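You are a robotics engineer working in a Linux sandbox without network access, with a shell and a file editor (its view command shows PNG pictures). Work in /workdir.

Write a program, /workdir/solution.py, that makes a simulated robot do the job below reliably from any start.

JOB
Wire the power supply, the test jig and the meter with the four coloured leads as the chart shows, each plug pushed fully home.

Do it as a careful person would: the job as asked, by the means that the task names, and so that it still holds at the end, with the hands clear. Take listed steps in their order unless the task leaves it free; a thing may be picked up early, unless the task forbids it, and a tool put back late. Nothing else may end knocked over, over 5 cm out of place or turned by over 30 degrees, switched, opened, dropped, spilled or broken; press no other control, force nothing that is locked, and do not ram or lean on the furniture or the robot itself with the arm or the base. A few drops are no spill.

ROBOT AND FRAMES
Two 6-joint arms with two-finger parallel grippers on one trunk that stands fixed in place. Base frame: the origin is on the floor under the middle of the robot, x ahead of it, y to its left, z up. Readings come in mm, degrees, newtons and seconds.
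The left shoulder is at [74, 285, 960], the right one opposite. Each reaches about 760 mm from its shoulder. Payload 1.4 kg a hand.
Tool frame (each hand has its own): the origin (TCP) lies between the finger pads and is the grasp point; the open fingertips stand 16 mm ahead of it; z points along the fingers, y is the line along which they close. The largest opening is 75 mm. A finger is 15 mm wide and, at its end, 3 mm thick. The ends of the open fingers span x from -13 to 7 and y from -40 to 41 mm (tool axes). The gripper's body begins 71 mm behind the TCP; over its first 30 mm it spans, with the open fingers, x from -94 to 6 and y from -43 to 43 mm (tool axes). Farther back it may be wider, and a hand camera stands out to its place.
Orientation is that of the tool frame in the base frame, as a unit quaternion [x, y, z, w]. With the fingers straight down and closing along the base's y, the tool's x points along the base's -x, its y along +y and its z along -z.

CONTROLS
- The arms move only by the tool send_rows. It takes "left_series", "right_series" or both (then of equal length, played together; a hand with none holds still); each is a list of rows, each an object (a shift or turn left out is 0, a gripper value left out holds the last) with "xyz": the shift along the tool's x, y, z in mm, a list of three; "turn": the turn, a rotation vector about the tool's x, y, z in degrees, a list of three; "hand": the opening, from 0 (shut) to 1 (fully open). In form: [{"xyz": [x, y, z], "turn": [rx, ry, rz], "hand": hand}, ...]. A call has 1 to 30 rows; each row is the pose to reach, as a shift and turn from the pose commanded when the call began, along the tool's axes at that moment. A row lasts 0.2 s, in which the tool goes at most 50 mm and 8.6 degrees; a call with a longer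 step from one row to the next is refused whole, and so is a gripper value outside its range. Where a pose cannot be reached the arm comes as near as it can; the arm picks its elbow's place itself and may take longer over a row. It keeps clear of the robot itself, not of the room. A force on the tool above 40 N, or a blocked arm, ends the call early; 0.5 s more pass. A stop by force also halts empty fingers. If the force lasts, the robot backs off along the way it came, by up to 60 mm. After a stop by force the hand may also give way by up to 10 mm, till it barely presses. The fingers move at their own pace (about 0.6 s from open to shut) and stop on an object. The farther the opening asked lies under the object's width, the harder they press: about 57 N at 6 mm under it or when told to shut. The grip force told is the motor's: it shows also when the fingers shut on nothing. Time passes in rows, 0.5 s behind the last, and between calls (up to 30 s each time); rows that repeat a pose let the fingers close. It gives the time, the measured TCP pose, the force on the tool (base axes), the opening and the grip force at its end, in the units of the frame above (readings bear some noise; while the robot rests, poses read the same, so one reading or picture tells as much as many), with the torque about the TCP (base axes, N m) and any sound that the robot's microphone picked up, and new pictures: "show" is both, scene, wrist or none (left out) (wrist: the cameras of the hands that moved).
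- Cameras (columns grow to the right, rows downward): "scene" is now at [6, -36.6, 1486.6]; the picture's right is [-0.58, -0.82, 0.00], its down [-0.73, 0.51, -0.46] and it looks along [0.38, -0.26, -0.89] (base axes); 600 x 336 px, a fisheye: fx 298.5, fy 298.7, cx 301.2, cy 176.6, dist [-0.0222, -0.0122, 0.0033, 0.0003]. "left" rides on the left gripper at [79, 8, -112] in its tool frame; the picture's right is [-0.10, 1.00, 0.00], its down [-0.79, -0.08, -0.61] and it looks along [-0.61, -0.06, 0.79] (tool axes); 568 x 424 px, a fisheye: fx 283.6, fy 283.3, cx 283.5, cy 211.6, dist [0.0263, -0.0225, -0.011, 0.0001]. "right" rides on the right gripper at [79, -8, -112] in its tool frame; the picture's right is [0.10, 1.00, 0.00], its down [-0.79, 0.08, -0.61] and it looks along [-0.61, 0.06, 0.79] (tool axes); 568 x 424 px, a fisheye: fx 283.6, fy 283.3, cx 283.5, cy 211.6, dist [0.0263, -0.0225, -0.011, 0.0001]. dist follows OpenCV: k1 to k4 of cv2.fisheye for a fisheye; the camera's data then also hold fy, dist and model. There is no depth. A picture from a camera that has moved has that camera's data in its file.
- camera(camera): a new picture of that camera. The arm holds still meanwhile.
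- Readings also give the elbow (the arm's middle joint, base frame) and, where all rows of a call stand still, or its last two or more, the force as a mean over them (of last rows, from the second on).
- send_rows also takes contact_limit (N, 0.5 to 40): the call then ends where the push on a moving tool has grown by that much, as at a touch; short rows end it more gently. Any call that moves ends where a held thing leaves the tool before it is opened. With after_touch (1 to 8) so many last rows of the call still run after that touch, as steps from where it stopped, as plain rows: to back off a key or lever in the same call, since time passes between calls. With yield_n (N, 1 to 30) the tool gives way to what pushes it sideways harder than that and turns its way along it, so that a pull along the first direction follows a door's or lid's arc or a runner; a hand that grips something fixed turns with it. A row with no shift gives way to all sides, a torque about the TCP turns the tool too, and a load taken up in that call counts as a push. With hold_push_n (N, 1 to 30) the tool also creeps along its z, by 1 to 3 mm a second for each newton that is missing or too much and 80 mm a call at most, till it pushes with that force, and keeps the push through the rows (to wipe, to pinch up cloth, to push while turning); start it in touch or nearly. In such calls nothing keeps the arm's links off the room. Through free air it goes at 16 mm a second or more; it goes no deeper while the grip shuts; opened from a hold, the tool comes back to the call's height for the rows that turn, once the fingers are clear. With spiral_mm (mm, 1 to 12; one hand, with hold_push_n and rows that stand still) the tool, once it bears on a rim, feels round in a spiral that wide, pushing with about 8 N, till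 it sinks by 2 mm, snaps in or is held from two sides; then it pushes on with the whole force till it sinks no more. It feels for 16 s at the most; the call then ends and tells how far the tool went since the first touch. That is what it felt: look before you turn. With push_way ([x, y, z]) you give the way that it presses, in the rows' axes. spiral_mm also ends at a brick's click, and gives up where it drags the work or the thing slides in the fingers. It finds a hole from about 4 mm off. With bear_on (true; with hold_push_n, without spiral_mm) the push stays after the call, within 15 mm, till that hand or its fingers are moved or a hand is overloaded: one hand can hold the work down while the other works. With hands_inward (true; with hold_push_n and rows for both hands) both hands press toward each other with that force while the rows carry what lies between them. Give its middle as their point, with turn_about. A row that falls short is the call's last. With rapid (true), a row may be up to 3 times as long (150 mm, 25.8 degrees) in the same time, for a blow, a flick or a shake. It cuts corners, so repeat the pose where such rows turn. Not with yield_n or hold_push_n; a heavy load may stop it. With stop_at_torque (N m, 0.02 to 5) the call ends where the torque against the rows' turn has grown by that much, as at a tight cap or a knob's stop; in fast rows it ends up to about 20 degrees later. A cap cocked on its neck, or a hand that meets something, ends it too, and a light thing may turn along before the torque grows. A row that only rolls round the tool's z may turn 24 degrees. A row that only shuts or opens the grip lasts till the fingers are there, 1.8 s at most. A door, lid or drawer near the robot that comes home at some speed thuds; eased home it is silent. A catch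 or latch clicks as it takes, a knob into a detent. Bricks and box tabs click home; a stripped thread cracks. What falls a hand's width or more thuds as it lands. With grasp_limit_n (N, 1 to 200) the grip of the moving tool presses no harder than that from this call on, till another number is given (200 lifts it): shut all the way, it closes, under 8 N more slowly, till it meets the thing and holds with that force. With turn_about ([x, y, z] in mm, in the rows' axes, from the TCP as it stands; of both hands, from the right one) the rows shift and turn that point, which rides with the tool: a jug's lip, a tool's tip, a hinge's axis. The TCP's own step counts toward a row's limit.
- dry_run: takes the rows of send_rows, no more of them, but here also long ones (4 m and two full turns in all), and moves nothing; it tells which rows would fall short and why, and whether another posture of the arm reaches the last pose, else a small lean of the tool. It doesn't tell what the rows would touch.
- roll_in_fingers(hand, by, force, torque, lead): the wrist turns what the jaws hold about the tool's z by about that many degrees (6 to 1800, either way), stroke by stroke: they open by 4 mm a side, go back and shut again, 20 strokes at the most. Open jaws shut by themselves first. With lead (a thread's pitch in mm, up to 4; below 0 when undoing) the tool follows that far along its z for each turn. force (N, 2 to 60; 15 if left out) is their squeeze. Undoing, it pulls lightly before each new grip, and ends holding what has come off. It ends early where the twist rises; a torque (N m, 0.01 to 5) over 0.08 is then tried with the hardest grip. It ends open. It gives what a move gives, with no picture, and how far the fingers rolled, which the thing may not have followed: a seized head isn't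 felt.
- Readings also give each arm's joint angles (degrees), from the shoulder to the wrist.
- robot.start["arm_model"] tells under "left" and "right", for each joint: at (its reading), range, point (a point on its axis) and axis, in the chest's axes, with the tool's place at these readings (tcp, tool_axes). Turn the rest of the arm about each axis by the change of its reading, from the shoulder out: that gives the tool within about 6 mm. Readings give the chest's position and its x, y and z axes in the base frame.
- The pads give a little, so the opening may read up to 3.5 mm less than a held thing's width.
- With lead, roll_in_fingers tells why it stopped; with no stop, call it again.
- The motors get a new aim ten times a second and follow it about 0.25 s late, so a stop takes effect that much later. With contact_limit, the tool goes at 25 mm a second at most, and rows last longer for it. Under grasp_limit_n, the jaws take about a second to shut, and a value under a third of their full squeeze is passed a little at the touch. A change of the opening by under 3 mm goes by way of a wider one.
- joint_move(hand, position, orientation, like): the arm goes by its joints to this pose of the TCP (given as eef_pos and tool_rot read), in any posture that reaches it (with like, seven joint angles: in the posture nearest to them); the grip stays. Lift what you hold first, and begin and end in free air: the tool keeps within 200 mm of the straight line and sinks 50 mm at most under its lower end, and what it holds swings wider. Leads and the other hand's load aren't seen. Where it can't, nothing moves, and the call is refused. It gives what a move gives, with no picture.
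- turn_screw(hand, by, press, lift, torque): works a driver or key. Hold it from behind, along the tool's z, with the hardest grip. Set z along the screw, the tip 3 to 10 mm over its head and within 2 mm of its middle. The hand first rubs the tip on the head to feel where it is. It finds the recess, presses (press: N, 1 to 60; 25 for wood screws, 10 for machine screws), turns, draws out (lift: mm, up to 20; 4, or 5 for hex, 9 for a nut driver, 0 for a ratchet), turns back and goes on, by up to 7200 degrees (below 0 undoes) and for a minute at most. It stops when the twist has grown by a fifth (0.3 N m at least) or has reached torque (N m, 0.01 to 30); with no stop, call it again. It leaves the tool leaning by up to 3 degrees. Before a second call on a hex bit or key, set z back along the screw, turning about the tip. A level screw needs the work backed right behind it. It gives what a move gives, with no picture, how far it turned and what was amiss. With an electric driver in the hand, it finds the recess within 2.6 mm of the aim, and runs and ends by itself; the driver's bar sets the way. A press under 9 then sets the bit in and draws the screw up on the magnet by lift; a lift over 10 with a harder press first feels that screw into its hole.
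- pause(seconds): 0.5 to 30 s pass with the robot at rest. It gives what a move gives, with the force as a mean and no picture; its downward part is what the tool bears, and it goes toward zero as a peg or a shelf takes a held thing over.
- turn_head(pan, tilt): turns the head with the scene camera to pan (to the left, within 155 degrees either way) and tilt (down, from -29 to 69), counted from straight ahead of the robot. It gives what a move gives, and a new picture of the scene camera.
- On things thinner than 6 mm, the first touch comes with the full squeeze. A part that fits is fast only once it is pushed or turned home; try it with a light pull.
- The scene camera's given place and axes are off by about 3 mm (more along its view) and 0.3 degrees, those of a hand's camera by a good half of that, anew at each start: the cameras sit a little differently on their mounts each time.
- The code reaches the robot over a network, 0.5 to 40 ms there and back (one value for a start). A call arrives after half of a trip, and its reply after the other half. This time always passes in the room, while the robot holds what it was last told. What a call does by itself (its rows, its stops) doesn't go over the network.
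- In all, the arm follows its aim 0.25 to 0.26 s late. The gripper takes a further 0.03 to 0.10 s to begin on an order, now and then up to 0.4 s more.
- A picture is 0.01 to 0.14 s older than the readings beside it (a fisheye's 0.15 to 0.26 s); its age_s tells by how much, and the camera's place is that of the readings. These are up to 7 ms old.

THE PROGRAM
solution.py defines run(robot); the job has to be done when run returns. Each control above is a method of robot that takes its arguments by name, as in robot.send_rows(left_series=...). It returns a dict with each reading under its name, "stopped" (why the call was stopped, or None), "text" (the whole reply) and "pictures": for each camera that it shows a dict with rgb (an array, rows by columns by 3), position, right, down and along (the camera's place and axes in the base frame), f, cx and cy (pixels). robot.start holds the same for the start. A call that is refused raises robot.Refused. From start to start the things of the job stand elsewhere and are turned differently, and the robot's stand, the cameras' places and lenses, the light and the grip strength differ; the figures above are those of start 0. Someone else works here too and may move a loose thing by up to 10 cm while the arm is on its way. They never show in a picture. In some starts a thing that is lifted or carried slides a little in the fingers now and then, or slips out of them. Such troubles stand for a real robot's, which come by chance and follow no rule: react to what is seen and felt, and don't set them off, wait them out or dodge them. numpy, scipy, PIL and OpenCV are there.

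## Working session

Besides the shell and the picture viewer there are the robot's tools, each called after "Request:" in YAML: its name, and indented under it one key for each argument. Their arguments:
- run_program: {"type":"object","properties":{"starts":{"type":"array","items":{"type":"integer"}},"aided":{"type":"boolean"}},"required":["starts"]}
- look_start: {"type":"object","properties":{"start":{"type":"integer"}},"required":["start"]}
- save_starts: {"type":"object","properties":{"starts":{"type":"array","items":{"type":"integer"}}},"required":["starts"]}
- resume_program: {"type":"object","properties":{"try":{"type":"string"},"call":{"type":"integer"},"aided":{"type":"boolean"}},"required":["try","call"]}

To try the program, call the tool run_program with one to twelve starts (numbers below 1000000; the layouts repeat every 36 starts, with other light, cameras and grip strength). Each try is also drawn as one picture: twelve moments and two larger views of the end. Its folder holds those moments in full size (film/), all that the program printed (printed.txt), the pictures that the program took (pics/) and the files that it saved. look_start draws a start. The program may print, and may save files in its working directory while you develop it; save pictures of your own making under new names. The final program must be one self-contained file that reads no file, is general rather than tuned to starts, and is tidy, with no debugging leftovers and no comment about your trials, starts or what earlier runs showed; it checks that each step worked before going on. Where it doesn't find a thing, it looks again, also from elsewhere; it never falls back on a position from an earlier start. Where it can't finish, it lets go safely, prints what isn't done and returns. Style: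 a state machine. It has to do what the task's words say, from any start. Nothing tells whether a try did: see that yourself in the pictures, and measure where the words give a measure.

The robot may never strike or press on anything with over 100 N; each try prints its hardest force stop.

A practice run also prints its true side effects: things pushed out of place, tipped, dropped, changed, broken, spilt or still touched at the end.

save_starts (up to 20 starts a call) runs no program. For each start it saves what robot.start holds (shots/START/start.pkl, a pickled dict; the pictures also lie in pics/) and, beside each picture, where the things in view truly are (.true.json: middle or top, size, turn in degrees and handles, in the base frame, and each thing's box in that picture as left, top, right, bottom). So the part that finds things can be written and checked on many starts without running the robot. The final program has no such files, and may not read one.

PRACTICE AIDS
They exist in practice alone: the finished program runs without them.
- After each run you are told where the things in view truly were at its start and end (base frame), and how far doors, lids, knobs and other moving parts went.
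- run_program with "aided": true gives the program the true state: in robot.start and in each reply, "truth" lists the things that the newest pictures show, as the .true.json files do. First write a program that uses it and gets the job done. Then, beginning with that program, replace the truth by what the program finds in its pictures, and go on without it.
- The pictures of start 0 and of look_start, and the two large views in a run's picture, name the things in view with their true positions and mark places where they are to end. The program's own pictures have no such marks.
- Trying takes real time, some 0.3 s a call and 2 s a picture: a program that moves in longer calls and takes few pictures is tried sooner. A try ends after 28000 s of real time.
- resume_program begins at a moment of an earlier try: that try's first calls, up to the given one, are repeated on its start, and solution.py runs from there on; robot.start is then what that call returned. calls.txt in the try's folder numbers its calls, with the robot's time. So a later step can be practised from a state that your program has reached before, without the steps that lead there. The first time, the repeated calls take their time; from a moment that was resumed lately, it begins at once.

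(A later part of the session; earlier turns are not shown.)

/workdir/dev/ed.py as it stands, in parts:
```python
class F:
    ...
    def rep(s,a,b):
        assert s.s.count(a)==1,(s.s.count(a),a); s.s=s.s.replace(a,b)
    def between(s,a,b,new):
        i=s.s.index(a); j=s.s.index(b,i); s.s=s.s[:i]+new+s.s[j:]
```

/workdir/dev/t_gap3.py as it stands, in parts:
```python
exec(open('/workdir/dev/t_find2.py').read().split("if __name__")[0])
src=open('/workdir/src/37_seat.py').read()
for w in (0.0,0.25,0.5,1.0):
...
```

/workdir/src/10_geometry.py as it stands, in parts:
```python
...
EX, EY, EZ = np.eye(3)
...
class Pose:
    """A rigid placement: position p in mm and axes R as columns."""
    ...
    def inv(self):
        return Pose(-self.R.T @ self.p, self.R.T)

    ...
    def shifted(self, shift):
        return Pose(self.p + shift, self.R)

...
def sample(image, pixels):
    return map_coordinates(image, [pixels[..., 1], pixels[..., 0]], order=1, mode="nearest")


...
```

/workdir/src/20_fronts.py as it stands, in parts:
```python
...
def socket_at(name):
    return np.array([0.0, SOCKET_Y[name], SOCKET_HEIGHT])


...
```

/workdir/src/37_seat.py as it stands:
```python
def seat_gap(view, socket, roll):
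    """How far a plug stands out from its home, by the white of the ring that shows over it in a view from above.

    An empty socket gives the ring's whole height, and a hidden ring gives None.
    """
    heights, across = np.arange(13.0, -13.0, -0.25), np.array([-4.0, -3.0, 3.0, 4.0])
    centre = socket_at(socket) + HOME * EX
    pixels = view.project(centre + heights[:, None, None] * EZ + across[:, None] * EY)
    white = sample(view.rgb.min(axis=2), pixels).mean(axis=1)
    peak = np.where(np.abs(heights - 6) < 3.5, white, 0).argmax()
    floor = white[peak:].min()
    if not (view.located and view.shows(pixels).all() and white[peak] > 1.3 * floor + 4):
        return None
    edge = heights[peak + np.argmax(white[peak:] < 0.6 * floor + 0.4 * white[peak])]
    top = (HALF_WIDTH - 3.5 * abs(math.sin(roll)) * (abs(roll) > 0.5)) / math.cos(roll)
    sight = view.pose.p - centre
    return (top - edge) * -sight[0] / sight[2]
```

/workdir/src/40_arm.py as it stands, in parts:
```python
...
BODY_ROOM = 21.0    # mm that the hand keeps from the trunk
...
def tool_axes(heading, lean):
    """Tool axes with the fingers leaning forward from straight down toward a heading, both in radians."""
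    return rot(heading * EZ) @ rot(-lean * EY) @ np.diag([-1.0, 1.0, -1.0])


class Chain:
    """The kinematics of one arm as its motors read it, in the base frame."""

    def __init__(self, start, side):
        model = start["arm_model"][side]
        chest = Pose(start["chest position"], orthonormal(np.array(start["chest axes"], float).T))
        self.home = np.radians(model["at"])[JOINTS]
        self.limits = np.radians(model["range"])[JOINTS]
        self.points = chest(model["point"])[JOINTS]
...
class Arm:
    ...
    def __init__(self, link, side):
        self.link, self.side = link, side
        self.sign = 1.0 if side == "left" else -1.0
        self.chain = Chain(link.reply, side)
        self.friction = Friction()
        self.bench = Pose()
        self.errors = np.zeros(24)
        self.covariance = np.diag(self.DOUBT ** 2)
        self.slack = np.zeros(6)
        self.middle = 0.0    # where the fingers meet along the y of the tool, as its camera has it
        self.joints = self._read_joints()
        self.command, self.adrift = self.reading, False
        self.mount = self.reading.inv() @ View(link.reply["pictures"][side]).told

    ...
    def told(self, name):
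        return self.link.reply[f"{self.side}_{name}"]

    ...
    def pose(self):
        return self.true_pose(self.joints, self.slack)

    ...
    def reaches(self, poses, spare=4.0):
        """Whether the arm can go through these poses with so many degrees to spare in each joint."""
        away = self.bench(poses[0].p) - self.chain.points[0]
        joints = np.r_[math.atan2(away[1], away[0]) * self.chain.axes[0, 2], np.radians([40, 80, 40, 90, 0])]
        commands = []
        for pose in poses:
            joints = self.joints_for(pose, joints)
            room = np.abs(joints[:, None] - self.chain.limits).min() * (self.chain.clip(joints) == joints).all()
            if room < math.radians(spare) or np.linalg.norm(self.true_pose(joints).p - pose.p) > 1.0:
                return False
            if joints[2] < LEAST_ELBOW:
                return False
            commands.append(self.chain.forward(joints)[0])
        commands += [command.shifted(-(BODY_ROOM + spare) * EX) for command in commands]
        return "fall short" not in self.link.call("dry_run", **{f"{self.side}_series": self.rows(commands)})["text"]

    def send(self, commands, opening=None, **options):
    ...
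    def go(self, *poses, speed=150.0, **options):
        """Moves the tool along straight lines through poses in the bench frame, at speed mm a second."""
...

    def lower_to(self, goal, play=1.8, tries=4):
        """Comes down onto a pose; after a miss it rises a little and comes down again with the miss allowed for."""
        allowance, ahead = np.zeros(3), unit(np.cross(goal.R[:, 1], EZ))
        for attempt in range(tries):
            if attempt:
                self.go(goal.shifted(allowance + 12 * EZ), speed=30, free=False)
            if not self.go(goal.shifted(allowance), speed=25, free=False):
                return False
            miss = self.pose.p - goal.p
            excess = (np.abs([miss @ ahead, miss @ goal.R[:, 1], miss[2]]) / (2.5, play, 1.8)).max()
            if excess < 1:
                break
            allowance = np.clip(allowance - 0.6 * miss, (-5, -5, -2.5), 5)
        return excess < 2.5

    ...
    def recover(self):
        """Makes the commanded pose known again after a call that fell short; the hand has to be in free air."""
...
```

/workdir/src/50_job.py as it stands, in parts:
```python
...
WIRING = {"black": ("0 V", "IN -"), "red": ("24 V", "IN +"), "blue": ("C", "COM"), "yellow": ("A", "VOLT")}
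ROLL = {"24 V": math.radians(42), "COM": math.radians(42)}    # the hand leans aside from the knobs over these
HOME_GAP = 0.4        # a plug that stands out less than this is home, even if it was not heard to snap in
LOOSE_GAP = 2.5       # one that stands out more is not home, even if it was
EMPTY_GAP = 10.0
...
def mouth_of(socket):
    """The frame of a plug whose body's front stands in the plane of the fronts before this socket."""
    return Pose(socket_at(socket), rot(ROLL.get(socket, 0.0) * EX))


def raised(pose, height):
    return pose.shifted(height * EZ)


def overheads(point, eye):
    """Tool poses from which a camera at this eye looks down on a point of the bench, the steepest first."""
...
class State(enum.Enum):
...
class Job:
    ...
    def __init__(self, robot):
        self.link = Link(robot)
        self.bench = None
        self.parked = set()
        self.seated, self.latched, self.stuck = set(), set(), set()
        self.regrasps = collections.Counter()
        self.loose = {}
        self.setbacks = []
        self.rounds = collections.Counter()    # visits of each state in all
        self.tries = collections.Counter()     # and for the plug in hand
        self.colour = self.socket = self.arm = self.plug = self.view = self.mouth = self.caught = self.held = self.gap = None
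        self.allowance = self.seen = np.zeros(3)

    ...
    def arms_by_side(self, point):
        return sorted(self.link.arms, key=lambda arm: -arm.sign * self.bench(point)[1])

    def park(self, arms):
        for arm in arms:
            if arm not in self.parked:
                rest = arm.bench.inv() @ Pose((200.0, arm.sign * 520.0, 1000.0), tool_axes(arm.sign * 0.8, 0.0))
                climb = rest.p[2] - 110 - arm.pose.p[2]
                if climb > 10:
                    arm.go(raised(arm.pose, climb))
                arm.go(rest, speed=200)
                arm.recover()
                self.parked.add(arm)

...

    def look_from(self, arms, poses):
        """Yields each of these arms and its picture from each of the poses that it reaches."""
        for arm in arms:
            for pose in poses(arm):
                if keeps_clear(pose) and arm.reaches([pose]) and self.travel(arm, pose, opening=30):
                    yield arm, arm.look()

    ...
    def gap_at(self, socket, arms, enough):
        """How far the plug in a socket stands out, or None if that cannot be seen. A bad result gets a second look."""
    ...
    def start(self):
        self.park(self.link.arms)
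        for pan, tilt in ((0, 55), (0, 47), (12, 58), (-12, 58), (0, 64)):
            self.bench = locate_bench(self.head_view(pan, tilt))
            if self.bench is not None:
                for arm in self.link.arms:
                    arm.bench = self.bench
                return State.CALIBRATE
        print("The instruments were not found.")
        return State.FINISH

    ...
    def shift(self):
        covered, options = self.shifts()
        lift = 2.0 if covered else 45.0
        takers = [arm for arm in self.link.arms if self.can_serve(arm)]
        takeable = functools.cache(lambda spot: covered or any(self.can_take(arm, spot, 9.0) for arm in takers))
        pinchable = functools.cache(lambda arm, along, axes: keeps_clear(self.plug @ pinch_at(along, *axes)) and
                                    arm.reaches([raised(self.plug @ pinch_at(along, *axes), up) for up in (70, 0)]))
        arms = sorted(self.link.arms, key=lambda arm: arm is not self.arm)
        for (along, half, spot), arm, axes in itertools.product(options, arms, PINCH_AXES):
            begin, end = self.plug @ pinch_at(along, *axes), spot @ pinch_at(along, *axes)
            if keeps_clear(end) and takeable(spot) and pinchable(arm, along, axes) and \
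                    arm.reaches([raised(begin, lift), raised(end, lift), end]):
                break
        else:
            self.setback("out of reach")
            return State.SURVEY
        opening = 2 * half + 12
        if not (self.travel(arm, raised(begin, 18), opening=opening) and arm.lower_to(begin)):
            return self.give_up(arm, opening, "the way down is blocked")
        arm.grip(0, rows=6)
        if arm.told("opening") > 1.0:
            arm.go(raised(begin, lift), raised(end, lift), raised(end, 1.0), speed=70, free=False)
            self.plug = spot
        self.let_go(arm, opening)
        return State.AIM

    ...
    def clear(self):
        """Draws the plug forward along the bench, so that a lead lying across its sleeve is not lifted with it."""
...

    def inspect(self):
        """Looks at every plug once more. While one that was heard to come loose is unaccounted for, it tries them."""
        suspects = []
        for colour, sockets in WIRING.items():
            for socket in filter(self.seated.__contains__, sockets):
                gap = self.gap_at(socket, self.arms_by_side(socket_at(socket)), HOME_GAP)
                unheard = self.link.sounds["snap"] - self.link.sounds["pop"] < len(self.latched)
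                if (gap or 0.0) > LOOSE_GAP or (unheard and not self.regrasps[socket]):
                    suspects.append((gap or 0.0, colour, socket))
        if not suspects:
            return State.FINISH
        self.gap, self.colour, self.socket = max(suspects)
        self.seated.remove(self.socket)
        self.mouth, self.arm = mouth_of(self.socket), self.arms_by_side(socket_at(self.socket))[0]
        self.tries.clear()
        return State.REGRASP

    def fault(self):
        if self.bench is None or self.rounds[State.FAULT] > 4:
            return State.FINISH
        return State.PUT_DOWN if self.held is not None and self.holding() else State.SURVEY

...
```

```bash
cd /workdir && cat src/10_geometry.py src/20_fronts.py
```

```text
import collections
import enum
import functools
import itertools
import math

import cv2
import numpy as np
from scipy.ndimage import gaussian_filter1d, map_coordinates
from scipy.spatial.transform import Rotation

EX, EY, EZ = np.eye(3)


# --------------------------------------------------------------------------- geometry

def rot(vector):
    """Rotation matrix of a rotation vector in radians."""
    x, y, z = vector
    angle = math.sqrt(x * x + y * y + z * z)
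    k = np.array([[0.0, -z, y], [z, 0.0, -x], [-y, x, 0.0]])
    if angle < 1e-8:
        return np.eye(3) + k
    return np.eye(3) + math.sin(angle) / angle * k + (1 - math.cos(angle)) / angle ** 2 * k @ k


def rotvec(matrix):
    return Rotation.from_matrix(matrix).as_rotvec()


def unit(vectors):
    return vectors / np.maximum(np.linalg.norm(vectors, axis=-1, keepdims=True), 1e-12)


def orthonormal(matrix):
    u, _, vt = np.linalg.svd(matrix)
    return u @ vt


class Pose:
    """A rigid placement: position p in mm and axes R as columns."""

    def __init__(self, p=(0.0, 0.0, 0.0), R=None):
        self.p = np.array(p, float)
        self.R = np.eye(3) if R is None else np.array(R, float)

    def __matmul__(self, other):
        return Pose(self.p + self.R @ other.p, self.R @ other.R)

    def __call__(self, points):
        return np.asarray(points, float) @ self.R.T + self.p

    def inv(self):
        return Pose(-self.R.T @ self.p, self.R.T)

    def moved(self, step):
        """Shifted by step[:3] and turned about its own origin by step[3:], both in the outer axes."""
        return Pose(self.p + step[:3], rot(step[3:]) @ self.R)

    def shifted(self, shift):
        return Pose(self.p + shift, self.R)

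    def step_to(self, other):
        return np.r_[other.p - self.p, rotvec(other.R @ self.R.T)]


def spread(mm, degrees):
    """Standard deviations of a pose step."""
    return np.r_[np.broadcast_to(mm, 3), np.radians(np.broadcast_to(degrees, 3))]


def fit_pose(pose, residuals, prior, sigma, scale=0.5, rounds=5):
    """Robust least squares for a pose that is known to lie within sigma of the prior.

    Gives the pose, its residuals and the information matrix of the residuals alone.
    """
    probe = spread(0.02, 0.005)
    for _ in range(rounds):
        error = residuals(pose)
        jacobian = np.stack([(residuals(pose.moved(d)) - error) / d.sum() for d in np.diag(probe)], axis=1)
        weighted = jacobian.T / (scale ** 2 + error ** 2)
        information = weighted @ jacobian
        pull = weighted @ error + prior.step_to(pose) / sigma ** 2
        pose = pose.moved(-np.linalg.solve(information + np.diag(sigma ** -2.0), pull))
    return pose, residuals(pose), information


class View:
    """A fisheye picture and the pose of the camera that took it."""

    FIELD = math.radians(62)

    def __init__(self, picture, pose=None):
        self.rgb = np.asarray(picture["rgb"], np.float32)
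        self.grey = self.rgb.mean(axis=2)
        self.focal = np.array([picture["f"], picture.get("fy", picture["f"])])
        self.centre = np.array([picture["cx"], picture["cy"]])
        self.dist = np.asarray(picture.get("dist", np.zeros(4)), float)
        axes = orthonormal(np.array([picture["right"], picture["down"], picture["along"]], float).T)
        self.told = Pose(picture["position"], axes)
        self.pose = pose or self.told
        self.located = False
        self.maps = None
        self.blind = np.zeros(self.grey.shape, np.uint8)

    def _stretch(self, angle):
        k, a = self.dist, angle * angle
        return 1 + a * (k[0] + a * (k[1] + a * (k[2] + a * k[3])))

    def project(self, points, pose=None):
        pose = pose or self.pose
        local = (np.asarray(points, float) - pose.p) @ pose.R
        radius = np.maximum(np.hypot(local[..., 0], local[..., 1]), 1e-9)
        angle = np.arctan2(radius, local[..., 2])
        stretch = self._stretch(np.minimum(angle, 1.3))
        return self.centre + self.focal * local[..., :2] * (angle * stretch / radius)[..., None]

    def rays(self, pixels, pose=None):
        flat = (np.asarray(pixels, float) - self.centre) / self.focal
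        radius = np.maximum(np.linalg.norm(flat, axis=-1), 1e-9)
        angle = radius
        for _ in range(6):
            angle = radius / self._stretch(angle)
        local = np.concatenate([flat * (np.sin(angle) / radius)[..., None], np.cos(angle)[..., None]], axis=-1)
        return local @ (pose or self.pose).R.T

    def on_level(self, pixels, height):
        """Where the rays through these pixels meet a level plane."""
        rays = self.rays(pixels)
        return self.pose.p + rays * ((height - self.pose.p[2]) / np.minimum(rays[..., 2], -1e-3))[..., None]

    def covers(self, pixels, margin=4):
        size = np.array(self.grey.shape[::-1])
        inside = ((pixels >= margin) & (pixels < size - margin - 1)).all(axis=-1)
        return inside & (np.linalg.norm((pixels - self.centre) / self.focal, axis=-1) < self.FIELD)

    def block(self, corners):
        """Marks what lies behind the convex body with these corners as hidden."""
        cv2.fillConvexPoly(self.blind, cv2.convexHull(np.rint(self.project(corners)).astype(np.int32)), 1)

    def shows(self, pixels):
        return self.covers(pixels) & (sample(self.blind, pixels) == 0)

    def flatten(self, image, origin, across, down, size):
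        """The image as it would look on a plane, with the plane's points and which of them are in view."""
        columns, rows = np.meshgrid(np.arange(size[0]), np.arange(size[1]))
        points = np.asarray(origin, float) + columns[..., None] * across + rows[..., None] * down
        pixels = self.project(points).astype(np.float32)
        flat = cv2.remap(image, pixels[..., 0], pixels[..., 1], cv2.INTER_LINEAR, borderMode=cv2.BORDER_REPLICATE)
        return flat, points, self.shows(pixels)


def sample(image, pixels):
    return map_coordinates(image, [pixels[..., 1], pixels[..., 0]], order=1, mode="nearest")


def find_edges(image, pixels, normals, reach):
    """The steepest rise of the image along each normal within reach pixels: its place and its slope."""
    offsets = np.arange(-reach - 2, reach + 2.01, 0.5)
    line = pixels[:, None] + offsets[None, :, None] * normals[:, None]
    sideways = normals[:, None, ::-1] * [1, -1]
    profile = sum(sample(image, line + k * sideways) for k in (-1, 0, 1)) / 3
    slope = 2 * gaussian_filter1d(profile, 1.6, axis=1, order=1)
    best = slope[:, 4:-4].argmax(axis=1) + 4
    before, peak, after = (slope[np.arange(len(best)), best + k] for k in (-1, 0, 1))
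    fraction = np.clip(0.5 * (before - after) / np.minimum(before - 2 * peak + after, -1e-9), -1, 1)
    found = pixels + (offsets[best] + 0.5 * fraction)[:, None] * normals
    return found, np.where((peak >= before) & (peak >= after), peak, 0.0)


def edge_normals(view, points, tangents, toward, pose=None):
    """Pixels of edge points and the unit normals of the edges in the picture, on the side of toward."""
    pixels = view.project(points, pose)
    normals = unit(view.project(points + 0.3 * tangents, pose) - pixels)[:, ::-1] * [1, -1]
    side = ((view.project(points + 0.3 * toward, pose) - pixels) * normals).sum(axis=1)
    return pixels, normals * np.where(side < 0, -1, 1)[:, None]


# --------------------------------------------------------------------------- the instruments
# Bench frame: the origin lies on the bench under the jig's middle socket, x points into the
# instruments' fronts, y to the left and z up. All that follows is reckoned in this frame.

SOCKET_HEIGHT = 45.0
FOOT_HEIGHT = 2.0
RING_RADIUS = 9.57
SOCKET_Y = {"5 V": 330.0, "0 V": 275.0, "24 V": 220.0,
            "IN -": 100.0, "IN +": 50.0, "A": 0.0, "B": -50.0, "C": -100.0,
            "VOLT": -220.0, "AMP": -275.0, "COM": -330.0}
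SOCKETS = np.array([[0.0, y, SOCKET_HEIGHT] for y in SOCKET_Y.values()])
FRONTS = ((180.0, 370.0), (-133.0, 133.0), (-370.0, -180.0))
DISPLAYS = ((248.3, 358.8), (-301.7, -191.2))
DISPLAY_Z = (83.9, 116.2)
RING, FOOT, DISPLAY = range(3)


def front_edges():
    """Points on the edges that show on the fronts, the way to their brighter side, and their kind."""
    edges = []
    for centre in SOCKETS:
        for angle in np.arange(16) * np.pi / 8:
            outward = math.cos(angle) * EY + math.sin(angle) * EZ
            edges.append((centre + RING_RADIUS * outward, -outward, RING))
    for low, high in FRONTS:
        edges += [(y * EY + FOOT_HEIGHT * EZ, -EZ, FOOT) for y in np.arange(low + 12, high - 10, 10)]
    for low, high in DISPLAYS:
        for z, inward in zip(DISPLAY_Z, (EZ, -EZ)):
            edges += [(y * EY + z * EZ, inward, DISPLAY) for y in np.linspace(low + 6, high - 6, 12)]
        for y, inward in ((low, EY), (high, -EY)):
            edges += [(y * EY + z * EZ, inward, DISPLAY) for z in np.linspace(DISPLAY_Z[0] + 5, DISPLAY_Z[1] - 5, 5)]
    return tuple(np.array(column) for column in zip(*edges))


EDGE_POINTS, EDGE_TOWARD, EDGE_KIND = front_edges()


def socket_at(name):
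    return np.array([0.0, SOCKET_Y[name], SOCKET_HEIGHT])


class Fix:
    """A camera pose found from the fronts, with the count of the edge points that bear it out."""

    def __init__(self, pose, information, ring_points, other_points):
        self.pose, self.information = pose, information
        self.ring_points, self.other_points = ring_points, other_points
        self.support = ring_points + other_points

    @property
    def sound(self):
        return self.ring_points >= 26 and self.other_points >= 12


def track_fronts(view, pose, prior, sigma, reaches=(5, 3, 2)):
    """Draws a rough camera pose onto the edges of the fronts."""
    green = view.rgb[..., 1]
    for reach in reaches:
        pixels, normals = edge_normals(view, EDGE_POINTS, np.cross(EDGE_TOWARD, EX), EDGE_TOWARD, pose)
        found, slope = find_edges(green, pixels, normals, reach)
        good = view.covers(pixels) & (slope > 3.0)
        if good.sum() < 20:
            return Fix(pose, np.zeros((6, 6)), 0, 0)
        points, found, normals = EDGE_POINTS[good], found[good], normals[good]
        pose, error, information = fit_pose(
            pose, lambda trial: ((view.project(points, trial) - found) * normals).sum(axis=1),
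            prior, sigma, scale=0.25 * reach)
    close = EDGE_KIND[good][np.abs(error) < 0.6]
    return Fix(pose, information, int((close == RING).sum()), int((close != RING).sum()))


def find_rings(view):
    """Pixels of the white socket rings in a hand's picture whose pose is roughly known."""
    flat, points, seen = view.flatten(view.grey, (0, 430, SOCKET_HEIGHT + 70), -EY, -EZ, (860, 140))
    flat = np.log(flat + 15)
    radius = np.hypot(*np.mgrid[-15:16, -15:16])
    masks = ((radius > 3.5) & (radius < 8), radius < 2, (radius > 11.5) & (radius < 14))
    kernels = [(mask / mask.sum()).astype(np.float32) for mask in masks]
    ring, hole, around = (cv2.filter2D(flat, -1, kernel) for kernel in kernels)
    unevenness = np.sqrt(np.maximum(cv2.filter2D(flat * flat, -1, kernels[0]) - ring * ring, 0))
    score = np.minimum(2 * (ring - hole), ring - around) - unevenness
    peaks = (score == cv2.dilate(score, np.ones((25, 25)))) & (score > 0.08) & seen
    order = np.argsort(-score[peaks])[:14]
    return view.project(points[peaks][order])


def locate_hand_camera(view, sigma):
    """Finds the pose of a hand's camera, known to within sigma of view.pose, from the fronts."""
    prior = view.pose
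    rings = find_rings(view)
    rays, bearings = view.rays(rings), unit(SOCKETS - prior.p)
    gate = 3 * (sigma[3:].max() + sigma[:3].max() / np.linalg.norm(SOCKETS - prior.p, axis=1))
    pairs = np.argwhere(np.arccos(np.clip(rays @ bearings.T, -1, 1)) < gate)
    guesses = {}
    for (ring_a, socket_a), (ring_b, socket_b) in itertools.combinations(pairs, 2):
        if ring_a == ring_b or socket_a == socket_b:
            continue
        if any({(ring_a, socket_a), (ring_b, socket_b)} <= matches for matches in guesses):
            continue
        pose, matches = prior, np.array([(ring_a, socket_a), (ring_b, socket_b)])
        for tolerance in (14, 5):
            pose, _, _ = fit_pose(pose, lambda trial: (view.project(SOCKETS[matches[:, 1]], trial)
                                                       - rings[matches[:, 0]]).ravel(), prior, sigma, 2.0, 3)
            gaps = np.linalg.norm(rings[:, None] - view.project(SOCKETS, pose), axis=2)
            matches = np.argwhere(gaps < tolerance)
            if len(matches) < 2:
                break
        surprise = ((prior.step_to(pose) / sigma) ** 2).sum()
        if len(matches) >= 2 and surprise < 60:
            guesses[frozenset(map(tuple, matches))] = (len(matches) - surprise / 12, pose)
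    starts = [pose for _, pose in sorted(guesses.values(), key=lambda guess: -guess[0])[:3]] + [prior]
    fixes = [track_fronts(view, pose, prior, sigma) for pose in starts]
    best = max(fixes, key=lambda fix: fix.support - ((prior.step_to(fix.pose) / sigma) ** 2).sum())
    return best if best.sound else None


def locate_bench(view):
    """The bench frame in the base frame, from a head picture that shows the instruments."""
    pitch = 2.0
    log = np.log(view.rgb + 10)
    brightness = log.mean(axis=2)
    blobs = np.clip(cv2.GaussianBlur(brightness, (0, 0), 1.3) - cv2.GaussianBlur(brightness, (0, 0), 3.0), -0.1, 0.1)
    greenness = cv2.GaussianBlur(log[..., 1] - log[..., 2], (0, 0), 1.0)
    greenness = np.clip(greenness - np.median(greenness), 0, 0.15)
    displays = np.array([[0, y, np.mean(DISPLAY_Z)] for ends in DISPLAYS for y in np.linspace(*ends, 8)[1:-1]])
    layers = ((blobs, SOCKETS), (0.5 * greenness, displays))
    size, border = (760, 520), (255, 180)
    best = (-np.inf, None)
    for top in np.arange(680.0, 801.0, 10.0):
        flats = [view.flatten(image, (1060, 760, top + points[0, 2]), -pitch * EY, -pitch * EX, size)[0]
                 for image, points in layers]
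        for yaw in np.radians(np.arange(-15, 15.1, 1.0)):
            total = 0
            for flat, (_, points) in zip(flats, layers):
                for dx, dy, _ in np.rint(points @ rot(yaw * EZ).T / pitch).astype(int):
                    total = total + flat[border[1] - dx:size[1] - border[1] - dx,
                                         border[0] - dy:size[0] - border[0] - dy]
            row, column = np.unravel_index(total.argmax(), total.shape)
            if total[row, column] > best[0]:
                origin = (1060 - pitch * (row + border[1]), 760 - pitch * (column + border[0]), top)
                best = (total[row, column], Pose(origin, rot(yaw * EZ)))
    rough = best[1].inv() @ view.pose
    fix = track_fronts(view, rough, rough, spread(15.0, (0.3, 0.05, 1.0)), reaches=(2, 2, 1.5))
    return view.pose @ fix.pose.inv() if fix.ring_points >= 70 and fix.other_points >= 60 else None
```

```bash
cd /workdir && cat src/30_plugs.py src/35_held.py; cat dev/trace.py dev/mk.sh dev/resume.py dev/ed.py dev/sum.py
```

```text
# --------------------------------------------------------------------------- the plugs
# Plug frame: the origin is the middle of the body's front face, x runs along the pin.

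BODY_LENGTH, HALF_WIDTH, BEVEL, PIN_LENGTH, SLEEVE_LENGTH = 26.0, 6.15, 0.8, 16.0, 10.0
BODY_CENTRE = np.array([-BODY_LENGTH / 2, 0.0, 0.0])
BODY_HALF = np.array([BODY_LENGTH / 2, HALF_WIDTH, HALF_WIDTH])
BODY_BOUNDS = BODY_CENTRE + (BODY_HALF + 1.5) * list(itertools.product((-1, 1), repeat=3))
PIN_TIP = PIN_LENGTH * EX
HOME = -2.0    # the bench's x at which the body's front stands when the plug is home


def body_edges():
    """Points along the twelve edges of a plug's body, their tangents and the normals of the faces beside them."""
    edges, core = [], BODY_HALF - BEVEL
    for along in range(3):
        a, b = [axis for axis in range(3) if axis != along]
        for sign_a, sign_b in itertools.product((-1, 1), repeat=2):
            first, second, tangent = sign_a * np.eye(3)[a], sign_b * np.eye(3)[b], np.eye(3)[along]
            for share in np.linspace(-0.85, 0.85, 12 if along == 0 else 6):
                edges.append((BODY_CENTRE + core * (first + second + share * tangent), tangent, first, second))
    return tuple(np.array(column) for column in zip(*edges))


BODY_EDGES = body_edges()


def outline(eye):
    """The body's outline from an eye in the plug frame: points, tangents and outward normals."""
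    points, tangents, first, second = BODY_EDGES
    sight = eye - points
    rim = (sight * first).sum(axis=1) * (sight * second).sum(axis=1) < 0
    outward = unit(np.cross(tangents[rim], sight[rim]))
    outward *= np.sign((outward * (first + second)[rim]).sum(axis=1))[:, None]
    points = points[rim] + BEVEL * outward
    sleeve = np.linspace(-BODY_LENGTH - SLEEVE_LENGTH - 10, -BODY_LENGTH, 8)[:, None] * EX
    misses = np.linalg.norm(np.cross(unit(eye - points)[:, None], sleeve - points[:, None]), axis=2)
    clear = (misses > np.linspace(2.5, 4.2, 8)).all(axis=1)
    return points[clear], tangents[rim][clear], outward[clear]


def colour_maps(view):
    """For each lead's colour, a map that is near 0 on the bare bench and near 1 on that colour."""
    if view.maps is None:
        spots = np.array([[x, y, 0.0] for x in np.arange(-260, -10, 12) for y in np.arange(-420, 421, 12)])
        pixels = view.project(spots)
        values = view.rgb[tuple(np.rint(pixels[view.covers(pixels)]).astype(int).T[::-1])].reshape(-1, 3)
        if len(values) < 20:
            values = view.rgb[::8, ::8].reshape(-1, 3)
        light = values[values.sum(axis=1) >= np.median(values.sum(axis=1))]
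        red, green, blue = np.moveaxis(np.log(view.rgb / np.median(light, axis=0) + 0.08), -1, 0)
        view.maps = {"red": (red - green) / 1.1,
                     "blue": (blue - red) / 1.1,
                     "yellow": (green - blue) / 1.3,
                     "black": -np.maximum(np.maximum(red, green), blue) / 1.2}
    return view.maps


def fit_plug(views, colour, pose, sigma, reaches=(4, 2.5, 1.5)):
    """Draws a rough plug pose onto the body's outline. Gives the pose and the share of the outline found."""
    prior = pose
    for reach in reaches:
        matches, sought = [], 0
        for view in views:
            points, tangents, outward = outline(pose.inv()(view.pose.p))
            pixels, normals = edge_normals(view, pose(points), tangents @ pose.R.T, -outward @ pose.R.T)
            found, slope = find_edges(colour_maps(view)[colour], pixels, normals, reach)
            visible = view.shows(pixels)
            good = visible & (slope > 0.04)
            matches.append((view, points[good], found[good], normals[good]))
            sought += visible.sum()
        if sum(len(match[1]) for match in matches) < 8:
            return pose, 0.0
        pose, error, _ = fit_pose(
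            pose, lambda trial: np.concatenate([((view.project(trial(points)) - found) * normals).sum(axis=1)
                                                for view, points, found, normals in matches]),
            prior, sigma, scale=0.3 * reach)
    return pose, (np.abs(error) < 0.8).sum() / sought


def lying(x, y, heading):
    return Pose((x, y, HALF_WIDTH), rot(heading * EZ))


def heading_of(pose):
    return math.atan2(pose.R[1, 0], pose.R[0, 0])


def likeness(view, colour):
    """A colour's map for finding plugs. Black is told from its surroundings, since shade and gloss both change it."""
    maps = colour_maps(view)
    if colour != "black":
        return np.maximum(maps[colour], -0.1)
    darkness = cv2.morphologyEx(cv2.GaussianBlur(maps["black"], (0, 0), 0.5), cv2.MORPH_TOPHAT, np.ones((35, 35)))
    tint = np.max([maps[other] for other in maps if other != "black"], axis=0)
    return 1.6 * darkness * np.clip(1.5 - 3 * tint, 0, 1)


def lead_map(view, spared=None):
    """Where a picture shows any lead but the spared one."""
    maps = dict(colour_maps(view))
    darkness = cv2.GaussianBlur(-np.log(view.rgb + 10).min(axis=2) / 1.2, (0, 0), 0.6)
    maps["black"] = cv2.morphologyEx(darkness, cv2.MORPH_TOPHAT, np.ones((19, 19)))
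    shown = np.max([image for colour, image in maps.items() if colour != spared], axis=0) > 0.33
    if spared is not None:
        others = np.max([image for colour, image in maps.items() if colour not in (spared, "black")], axis=0) > 0.33
        own = ((maps[spared] > 0.33) & ~(others & (spared == "black"))).astype(np.uint8)
        shown &= cv2.dilate(own, np.ones((5, 5), np.uint8)) == 0
    return shown.astype(np.float32)


def lanes(rear, front, inner, outer):
    """Points, one to each square millimetre, on two strips on either side of a plug's axis."""
    return np.array([(x, side * y, 0.0) for x in np.arange(rear, front) for y in np.arange(inner, outer)
                     for side in (-1, 1)])


def match_plug(view, image, centre, hidden):
    """The lying plug that best explains a patch of colour near this point, and how well it does."""
    grain = np.linalg.norm(centre - view.pose.p) / view.focal[0]    # mm to a pixel
    margin = max(2.0, 1.2 * grain)
    offsets = np.arange(-12, 12.1, 2.0) / grain
    shifts = np.stack(np.meshgrid(offsets, offsets), axis=-1).reshape(-1, 1, 2)
    sleeve = (-BODY_LENGTH - np.array([3.0, 6.0, 9.0, 12.0, 16.0, 20.0]))[:, None] * EX
    ahead = np.array([5.0, 9.0, 19.0, 22.0, 25.0])[:, None] * EX
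    best = (-np.inf, None)
    for heading in np.radians(np.arange(0, 360, 7.5)):
        pose = lying(*(centre - rot(heading * EZ) @ BODY_CENTRE)[:2], heading)
        points, _, outward = outline(pose.inv()(view.pose.p))
        inner, outer, behind, before = (view.project(pose(spots)) + shifts for spots in
                                        (points - margin * outward, points + margin * outward, sleeve, ahead))
        contrast = np.clip(sample(image, inner) - sample(image, outer), -0.2, 0.7)
        contrast = np.sort(np.where(sample(hidden, inner) > 0.5, np.maximum(contrast, 0.25), contrast), axis=1)
        score = (contrast.mean(axis=1) + contrast[:, :len(points) // 3].mean(axis=1)) / 2
        score += 0.2 * np.clip(sample(image, behind).mean(axis=1) - sample(image, before).mean(axis=1), -0.5, 0.5)
        if score.max() > best[0]:
            middle = view.on_level(view.project(centre) + shifts[score.argmax(), 0], HALF_WIDTH)
            best = (score.max(), pose.shifted(middle - centre))
    return best


def on_bench(points, bench):
    """Whether these points lie on the free part of the bench, before the instruments and the things beside them."""
    x, y = points[..., 0], np.abs(points[..., 1])
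    return (bench(points)[..., 0] > 215) & (y < 640) & (x < np.where(y > 410, -45, -8))


def find_plugs(view, colour, bench):
    """The plugs of one colour that lie on the bench in a picture, each with its score, the clearest first."""
    pitch = 1.5
    image = likeness(view, colour)
    flat, points, seen = view.flatten(np.minimum(image, 0.75), (10, 750, HALF_WIDTH), -pitch * EY, -pitch * EX,
                                      (1000, 270))
    radius = pitch * np.hypot(*np.mgrid[-18:19, -18:19])
    core, around = (cv2.filter2D(flat, -1, (mask / mask.sum()).astype(np.float32))
                    for mask in (radius < 6.1, (radius > 20) & (radius < 27)))
    blob = core - around
    peaks = (blob == cv2.dilate(blob, np.ones((13, 13)))) & (blob > 0.18) & seen & on_bench(points, bench)
    centres = points[peaks][np.argsort(-blob[peaks])][:10]
    hidden = lead_map(view, colour)
    found = []
    for score, pose in sorted((match_plug(view, image, centre, hidden) for centre in centres), key=lambda m: -m[0]):
        centre = pose(BODY_CENTRE)
        if on_bench(centre, bench) and all(np.linalg.norm(centre - other(BODY_CENTRE)) > 18 for _, other in found):
            found.append((score, pose))
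    return found


def held_edges():
    """The outline of a held plug in its own hand's camera: points, tangents and the ways into plug or finger.

    The edges are the top, the bottom, the two sides and, above the plug, the two sides of the gap between the fingers.
    """
    shares = np.linspace(-0.7, 0.7, 8)[:, None] * HALF_WIDTH
    corners = np.array([-0.8, -0.7, -0.6, -0.5, 0.5, 0.6, 0.7, 0.8])[:, None] * HALF_WIDTH
    rear, top, side = -BODY_LENGTH * EX, HALF_WIDTH * EZ, HALF_WIDTH * EY
    flank, gap = rear - 0.5 * top + 0.5 * shares * EZ, 1.5 * top + 0.3 * shares * EZ
    edges = ((top + shares * EY, EY, -EZ), (rear - top + corners * EY, EY, EZ),
             (flank + side, EZ, -EY), (flank - side, EZ, EY), (gap + side, EZ, EY), (gap - side, EZ, -EY))
    return tuple(np.array(column) for column in zip(*edges))


HELD_POINTS, HELD_TANGENTS, HELD_INWARD = held_edges()
HELD_PIVOT = np.array([5.0 - BODY_LENGTH, 0.0, 0.0])


def slid(pose, change):
    """A plug's pose after it has slid sideways and upward by so many mm and nosed down by so many degrees."""
    turn = rot(math.radians(change[2]) * EY)
    return pose @ Pose(HELD_PIVOT - turn @ HELD_PIVOT + (0.0, change[0], change[1]), turn)


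def held_outline(view, pose):
    """For each edge of a held plug: its pixels, its inward normals and how the pixels move as the plug slides."""
    points, shape = HELD_POINTS.reshape(-1, 3), HELD_POINTS.shape[:2] + (2,)
    tangents, inward = (np.repeat(ways, shape[1], axis=0) @ pose.R.T for ways in (HELD_TANGENTS, HELD_INWARD))
    pixels, normals = edge_normals(view, pose(points), tangents, inward)
    effects = np.array([view.project(slid(pose, change)(points)) - pixels for change in np.eye(3)])
    return pixels.reshape(shape), normals.reshape(shape), effects.reshape((3,) + shape)


def fit_held(view, colour, guess, sigma):
    """The pose of the plug between the fingers, near a guess, and how clearly its top and bottom show."""
    maps = colour_maps(view)
    image = maps[colour] + 0.3 * maps["black"]
    trials = np.stack(np.meshgrid(*(np.linspace(-3, 3, count) for count in (13, 25, 25))), axis=-1).reshape(-1, 3)
    pixels, normals, effects = held_outline(view, guess)
    places = pixels + np.tensordot(trials * sigma, effects, 1)
    contrast = sample(image, places + 1.5 * normals) - sample(image, places - 1.5 * normals)
    merits = np.sqrt(np.clip(contrast, 0, 0.8)).mean(axis=2)
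    best = (merits.sum(axis=1) - 0.015 * (trials ** 2).sum(axis=1)).argmax()
    pose = slid(guess, trials[best] * sigma)

    pixels, normals, effects = held_outline(view, pose)
    offsets = np.arange(-4, 4.1, 0.25)
    lines = pixels[:4, :, None] + offsets[:, None] * normals[:4, :, None]
    profiles = np.array([sample(layer, lines).mean(axis=1) for layer in np.moveaxis(view.rgb, -1, 0)])
    steepness = np.linalg.norm(gaussian_filter1d(profiles, 2.8, axis=2, order=1), axis=0)
    found = offsets[np.where(np.abs(offsets) < 1.6, steepness, 0).argmax(axis=1)]
    weights = np.minimum(merits[best, :4] / 0.5, 1.0) ** 2 / 0.3
    effects = (effects * normals).sum(axis=3).mean(axis=2).T[:4]
    change = np.linalg.lstsq(np.vstack([effects * weights[:, None], np.diag(1 / np.array([0.3, 0.4, 1.5]))]),
                             np.r_[found * weights, 0, 0, 0], rcond=None)[0]
    return slid(pose, change), merits[best]


import time as _time, traceback as _tb, builtins as _b
_out=open('trace.txt','w')
def say(*a): _b.print(*a,file=_out,flush=True)
def print(*a): say('>>>',*a); _b.print(*a)
_J=[None]
def _f(x,n=1): return '['+' '.join('%.*f'%(n,v) for v in np.ravel(x))+']'
def _truth(job):
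    for n,k,r in LOG[::-1]:
        if r.get('truth'): return r['truth']
    return []
_step=Job.step
def _step2(self,state):
    _J[0]=self; i0=len(LOG); t0=_time.process_time()
    say('==',state.name,self.colour,self.socket,self.arm and self.arm.side,'i',i0)
    nxt=_step(self,state)
    for i in range(i0,len(LOG)):
        n,k,r=LOG[i]; r['job']=dict(seated=set(self.seated),latched=set(self.latched),sounds=dict(self.link.sounds),state=state.name,colour=self.colour,socket=self.socket,held=self.held and (self.held.p,self.held.R),plug=self.plug and (self.plug.p,self.plug.R))
        if n in('send_rows','joint_move'):
            ex=[l[:150] for l in r['text'].split('\n') if not l.startswith(('left_','right_','chest','head','t:','stops so','left joints','right joints','heard: snap'))]
            if ex: say('   !',i,ex)
    a=self.arm
    if state.name=='SURVEY': say('   loose',{c:[_f(np.r_[p.p[:2],math.degrees(heading_of(p))],0) for p in ps] for c,ps in self.loose.items()})
    if state.name=='AIM' and self.view is not None: say('   clutter %.0f'%self.clutter(self.leads(),self.plug,BESIDE_PLUG),'behind %.0f'%self.clutter(self.leads(self.colour),self.plug,BEHIND_PLUG),'lean %.0f'%math.degrees(math.asin(self.view.tool.R[0,2])))
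    if state.name=='SHIFT': say('   shifted to',_f(np.r_[self.plug.p[:2],math.degrees(heading_of(self.plug))],0))
    if state.name=='START': say('   bench',self.bench and self.bench.p)
    if state.name in('APPROACH','CATCH','PRESS'): say('   tip',_f(self.tip(a.pose)),'seen',_f(getattr(self,'seen',0)),'open',a.told('opening'))
    if state.name=='GRASP' and self.held: say('   held',_f((GRIP@self.held).p),'open',a.told('opening'))
    return nxt
Job.step=_step2
_fp=fit_plug
def fit_plug(vs,c,P,*a,**k):
    Q,s=_fp(vs,c,P,*a,**k); d=P.inv()@Q
    say('   fit_plug',c,_f(Q.p),'hd %.0f'%math.degrees(heading_of(Q)),'d',_f(d.p),_f(np.degrees(rotvec(d.R))),'share %.2f'%s,'loc',vs[0].located); note(P=(Q.p,Q.R),c=c); return Q,s
_fh=fit_held
def fit_held(v,c,P,*a,**k):
    o=_fh(v,c,P,*a,**k); d=P.inv()@o[0]
    say('   fit_held',c,'tip',_f(d(PIN_TIP)-PIN_TIP),'pitch %.1f'%np.degrees(rotvec(d.R))[1],_f(o[1],2),'loc',v.located); note(P=(o[0].p,o[0].R),c=c); return o
_fps=find_plugs
def find_plugs(v,c,b):
    o=_fps(v,c,b); say('   find',c,' '.join('%.2f'%s+_f(np.r_[p.p[:2],math.degrees(heading_of(p))],0) for s,p in o[:5])); return o
_press=Arm.press
def _press2(self,p,F,*a):
    ok=_press(self,p,F,*a); say('     F',F,ok,_f(_J[0].tip(self.pose)),self.link.reply.get('heard','')); return ok
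Arm.press=_press2
_look3=Arm.look
def _look4(self,*a,**k):
    before=self.pose; v=_look3(self,*a,**k); j=_J[0]
    say('     look',len(LOG)-1,v.located,_f(before.step_to(v.tool)*[1,1,1,57.3,57.3,57.3]),('tip '+_f(j.tip(v.tool))) if j.held and j.mouth and j.holding() else ''); return v
Arm.look=_look4
_sg=seat_gap
def seat_gap(v,s,r):
    g=_sg(v,s,r); say('   gap',s,g if g is None else round(float(g),1),v.located); note(socket=s); return g
_lt=Arm.lower_to
def _lt2(self,goal,*a,**k):
    i=len(LOG); ok=_lt(self,goal,*a,**k); say('   lower',ok,len(LOG)-i,_f(self.pose.p-goal.p)); return ok
Arm.lower_to=_lt2
def run(robot):
    try: Job(robot).run()
    except Exception: say(_tb.format_exc()); raise
    finally: savelog()
#!/bin/bash
cd /workdir; cat src/[0-9]*.py dev/hook.py "$@" > solution.py; python3 -m py_compile solution.py
exec(open('/workdir/dev/lib.py').read())
# resume.py RUN CALL STATE : builds solution.py that goes on after that call
import subprocess,re
L=load(sys.argv[1]); i=int(sys.argv[2]); S=L[0][2]
j=[r['job'] for _,_,r in L[:i+1] if 'job' in r][-1]
if 'seated' not in j:
    done={r['job']['socket'] for _,_,r in L[:i+1] if 'snap' in str(r.get('heard'))}
    j=dict(seated=done,latched=done,sounds={s:sum(s in str(r.get('heard')) for _,_,r in L[:i+1]) for s in('snap','pop')})
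st={k:v for k,v in S.items() if k not in('pictures','truth')}
st['pictures']={c:dict(p,rgb=np.zeros((4,4,3),np.uint8)) for c,p in S['pictures'].items()}
data=pickle.dumps((st,L[i][2]['state'],{k:j[k] for k in('seated','latched','sounds')}),0)
open('/workdir/dev/_resume.py','w').write('''
class _R:
    def __init__(s,r,st): s._r=r; s.start=st
    def __getattr__(s,n): return getattr(s._r,n)
def run(robot):
    st,A,j=pickle.loads(%r)
    job=Job(_R(robot,st)); job.seated,job.latched=set(j['seated']),set(j['latched']); job.link.sounds.update(j['sounds'])
    for a in job.link.arms:
        s=A[a.side]; a.bench=job.bench=Pose(*s['bench']); a.errors=s['errors']; a.friction.band=s['band']; a.friction.bias=s['bias']
        a.covariance=s.get('cov',a.covariance*0.03); a.middle=s.get('middle',0.0); a.adrift=True
    job.link.call('pause',seconds=0.5)
    for a in job.link.arms: a.recover()
    job.start=lambda: State.%s
    try:
        if '_extra' in globals(): _extra(job)
        job.run()
    except Exception: say(_tb.format_exc()); raise
    finally: savelog()
'''%(data,sys.argv[3]))
subprocess.run(['/workdir/dev/mk.sh','dev/trace.py','dev/_resume.py']+sys.argv[4:])
class F:
    def __init__(s,n): s.n='/workdir/'+n; s.s=open(s.n).read()
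    def __enter__(s): return s
    def __exit__(s,t,*a):
        if t is None: open(s.n,'w').write(s.s)
    def rep(s,a,b):
        assert s.s.count(a)==1,(s.s.count(a),a); s.s=s.s.replace(a,b)
    def between(s,a,b,new):
        i=s.s.index(a); j=s.s.index(b,i); s.s=s.s[:i]+new+s.s[j:]
import sys,glob,re
AB=dict(START='',CALIBRATE='',SURVEY='\n    ',SEARCH='SEARCH ',CHOOSE='',AIM='a',GRASP='g',CLEAR='C',LIFT='',SHIFT=' SHIFT ',MEASURE='m',APPROACH='p',CATCH='c',PRESS='P',RELEASE='r',CHECK='k',REGRASP=' REGRASP ',PUT_DOWN=' PUTDOWN ',WITHDRAW='W',INSPECT=' I',FINISH=' F')
for d in sorted(sum((glob.glob(f'/workdir/runs/{a}*') for a in sys.argv[1:]),[]),key=lambda d:(d.split('_start')[0],int(d.split('_start')[1]))):
    try: T=open(d+'/trace.txt').read().split('\n')
    except FileNotFoundError: print(d,'no trace'); continue
    out=''; prev=None
    for l in T:
        if l.startswith('=='):
            w=l.split(); s=w[1]
            if prev=='CHOOSE': out+='%s>%s(%s)@%s '%(w[2][:3],''.join(w[3:-3]),w[-3][0],w[-1])
            out+=AB.get(s,' '+s+' '); prev=s
        elif l.startswith('>>>'): out+=' «'+l[4:].split(': ')[-1]+'» '
        elif l.startswith('   !') and 'joints allow' not in l: out+=' !'+re.sub(r"[\[\]'\"]",'',l[5:70])+' '
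        elif 'Traceback' in l: out+=' CRASH '+T[-3]
        elif l.startswith('     look') and 'False' in l: out+='?'
    print(d.split('/')[-1],' | '.join(x.strip() for x in out.split('\n') if x.strip()))
```

```bash
cd /workdir && cat > /tmp/e1.py <<'EOF'
exec(open('/workdir/dev/ed.py').read())
with F('src/37_seat.py') as f:
    f.rep("""    white = sample(view.rgb.min(axis=2), pixels).mean(axis=1)
""","""    white = sample(np.maximum(view.rgb.min(axis=2) - 0.25 * np.ptp(view.rgb, axis=2), 0), pixels).mean(axis=1)
""")
with F('src/40_arm.py') as f:
    f.rep("""        self.command, self.adrift = self.reading, False
        self.mount""","""        self.command, self.adrift, self.parked = self.reading, False, False
        self.mount""")
    f.rep("""    @property
    def lag(self):""","""    @property
    def other(self):
        return next(arm for arm in self.link.arms if arm is not self)

    @property
    def lag(self):""")
    f.rep('''        """Whether the arm can go through these poses with so many degrees to spare in each joint."""
''','''        """Whether the arm can go through these poses with so many degrees to spare in each joint.

        The other arm makes room for that.
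        """
''')
    f.rep("""        commands += [command.shifted(-(BODY_ROOM + spare) * EX) for command in commands]
""","""        commands += [command.shifted(-(BODY_ROOM + spare) * EX) for command in commands]
        self.other.park()
""")
    f.rep("""    def lower_to(self, goal""",'''    def park(self):
        """Takes the empty hand up and aside, out of the way of the other arm and of the head's view."""
        if not self.parked:
            rest = self.bench.inv() @ Pose((200.0, self.sign * 520.0, 1000.0), tool_axes(self.sign * 0.8, 0.0))
            climb = rest.p[2] - 110 - self.pose.p[2]
            if climb > 10:
                self.go(raised(self.pose, climb))
            self.go(rest, speed=200)
            self.recover()
            self.parked = True

    def travel(self, pose, **options):
        """Takes the empty hand to a pose by way of the free air above it."""
        self.other.park()
        way = [raised(end, 110 - end.p[2]) for end in (self.pose, pose) if end.p[2] < 70]
        self.parked = False
        done = self.go(*way, pose, speed=180, **options)
        self.recover()
        return done

    def lower_to(self, goal''')
    f.rep("""class Chain:""","""def raised(pose, height):
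    return pose.shifted(height * EZ)


class Chain:""")
with F('src/50_job.py') as f:
    f.rep("""def raised(pose, height):
    return pose.shifted(height * EZ)


""","")
    f.rep("        self.parked = set()\n","")
    f.between("    def park(self, arms):","    def look_from","""    def park(self):
        for arm in self.link.arms:
            arm.park()

""")
    f.s=f.s.replace("self.park(self.link.arms)","self.park()").replace("self.travel(arm, ","arm.travel(")
    f.rep("""        if arm.told("opening") > 1.0:
            arm.go(raised(begin, lift), raised(end, lift), raised(end, 1.0), speed=70, free=False)
            self.plug = spot
""","""        if arm.told("opening") > 0.25:
            self.plug = spot
        arm.go(raised(begin, lift), raised(end, lift), raised(end, 1.0), speed=70, free=False)
""")
    f.between("    def inspect(self):","    def fault(self):",'''    def inspect(self):
        """Looks at each plug once more. Once one was heard to come loose, any that is not plainly home is pressed."""
        pops = self.link.sounds["pop"]
        due = [(colour, socket) for colour, sockets in WIRING.items() for socket in sockets
               if socket in self.seated and self.inspected.get(socket) != pops]
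        if not due or self.rounds[State.INSPECT] > 30:
            return State.FINISH
        self.colour, self.socket = due[0]
        self.inspected[self.socket] = pops
        self.mouth, arms = mouth_of(self.socket), self.arms_by_side(socket_at(self.socket))
        limit = SURE_GAP if pops else LOOSE_GAP
        self.gap = self.gap_at(self.socket, arms, limit)
        if not pops if self.gap is None else self.gap < limit:
            return State.INSPECT
        self.seated.remove(self.socket)
        self.arm = arms[0]
        self.tries.clear()
        return State.REGRASP

''')
    f.rep("        self.loose = {}\n        self.setbacks","        self.inspected = {}    # for each socket, how many plugs had been heard to come loose by its last look\n        self.loose = {}\n        self.setbacks")
    f.rep("""HOME_GAP = 0.4        # a plug that stands out less than this is home, even if it was not heard to snap in
""","""SURE_GAP = -0.2       # a plug that stands out less than this is home, even if one was heard to come loose
HOME_GAP = 0.4        # one that stands out less than this is home, even if it was not heard to snap in
""")
EOF
python3 /tmp/e1.py && grep -n "travel\|park" src/50_job.py && python3 dev/resume.py 026_start13 342 SURVEY
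```

```text
98:    def park(self):
100:            arm.park()
106:                if keeps_clear(pose) and arm.reaches([pose]) and arm.travel(pose, opening=30):
179:        self.park()
195:                arm.travel(Pose((x, arm.sign * y, z), axes))
210:        self.park()
322:        if not (arm.travel(raised(begin, 18), opening=opening) and arm.lower_to(begin)):
335:        if not arm.travel(raised(self.plug @ grip, 18), opening=opening):
475:        arm.travel(grip.shifted(self.mouth.R @ (-30, 0, 25)), opening=28)
515:        self.park()
```

Request:
resume_program:
  try: "026_start13"
  call: 342
  aided: true

```text
start 13: the program ran to its end; ended at 1036 s after 253 calls; force stops 0; side effects: none; picture: runs/029_start13/film.png
truly, at the start (base frame, mm): black test lead middle [277.0, 253.0, 743.0]; black plug middle [409.0, 279.0, 746.0], turned -113.0 degrees; black plug middle [351.0, 141.0, 746.0], turned -113.0 degrees; red test lead middle [336.0, -113.0, 743.0]; red plug middle [435.0, -22.0, 746.0], turned -81.0 degrees; red plug middle [458.0, -171.0, 746.0], turned -81.0 degrees; blue test lead middle [336.0, -148.0, 744.0]; blue plug middle [464.0, -100.0, 746.0], turned -101.0 degrees; blue plug middle [427.0, -245.0, 746.0], turned -105.0 degrees; yellow test lead middle [346.0, -452.0, 743.0]; yellow plug middle [425.0, -343.0, 746.0], turned -70.0 degrees; yellow plug middle [477.0, -484.0, 746.0], turned -70.0 degrees
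truly, at the end (base frame, mm): black test lead middle [417.0, 88.0, 761.0]; black plug middle [523.0, 175.0, 785.0], turned -90.0 degrees; black plug middle [523.0, 0.0, 785.0], turned -90.0 degrees; red test lead middle [418.0, 25.0, 761.0]; red plug middle [523.0, 119.0, 785.0], turned -88.0 degrees; red plug middle [523.0, -50.0, 785.0], turned -90.0 degrees; blue test lead middle [432.0, -288.0, 764.0]; blue plug middle [522.0, -199.0, 789.0], turned -92.0 degrees; blue plug middle [523.0, -430.0, 785.0], turned -91.0 degrees; yellow test lead middle [426.0, -225.0, 762.0]; yellow plug middle [523.0, -100.0, 785.0], turned -90.0 degrees; yellow plug middle [523.0, -320.0, 785.0], turned -15.0 degrees; spool of purple wire middle [545.0, -560.0, 763.0], turned -90.0 degrees; carton of cable ties middle [545.0, 445.0, 760.0], turned -93.0 degrees; spool of grey wire middle [545.0, -645.0, 763.0], turned -90.0 degrees
yellow plug for VOLT: not where it was seen
```

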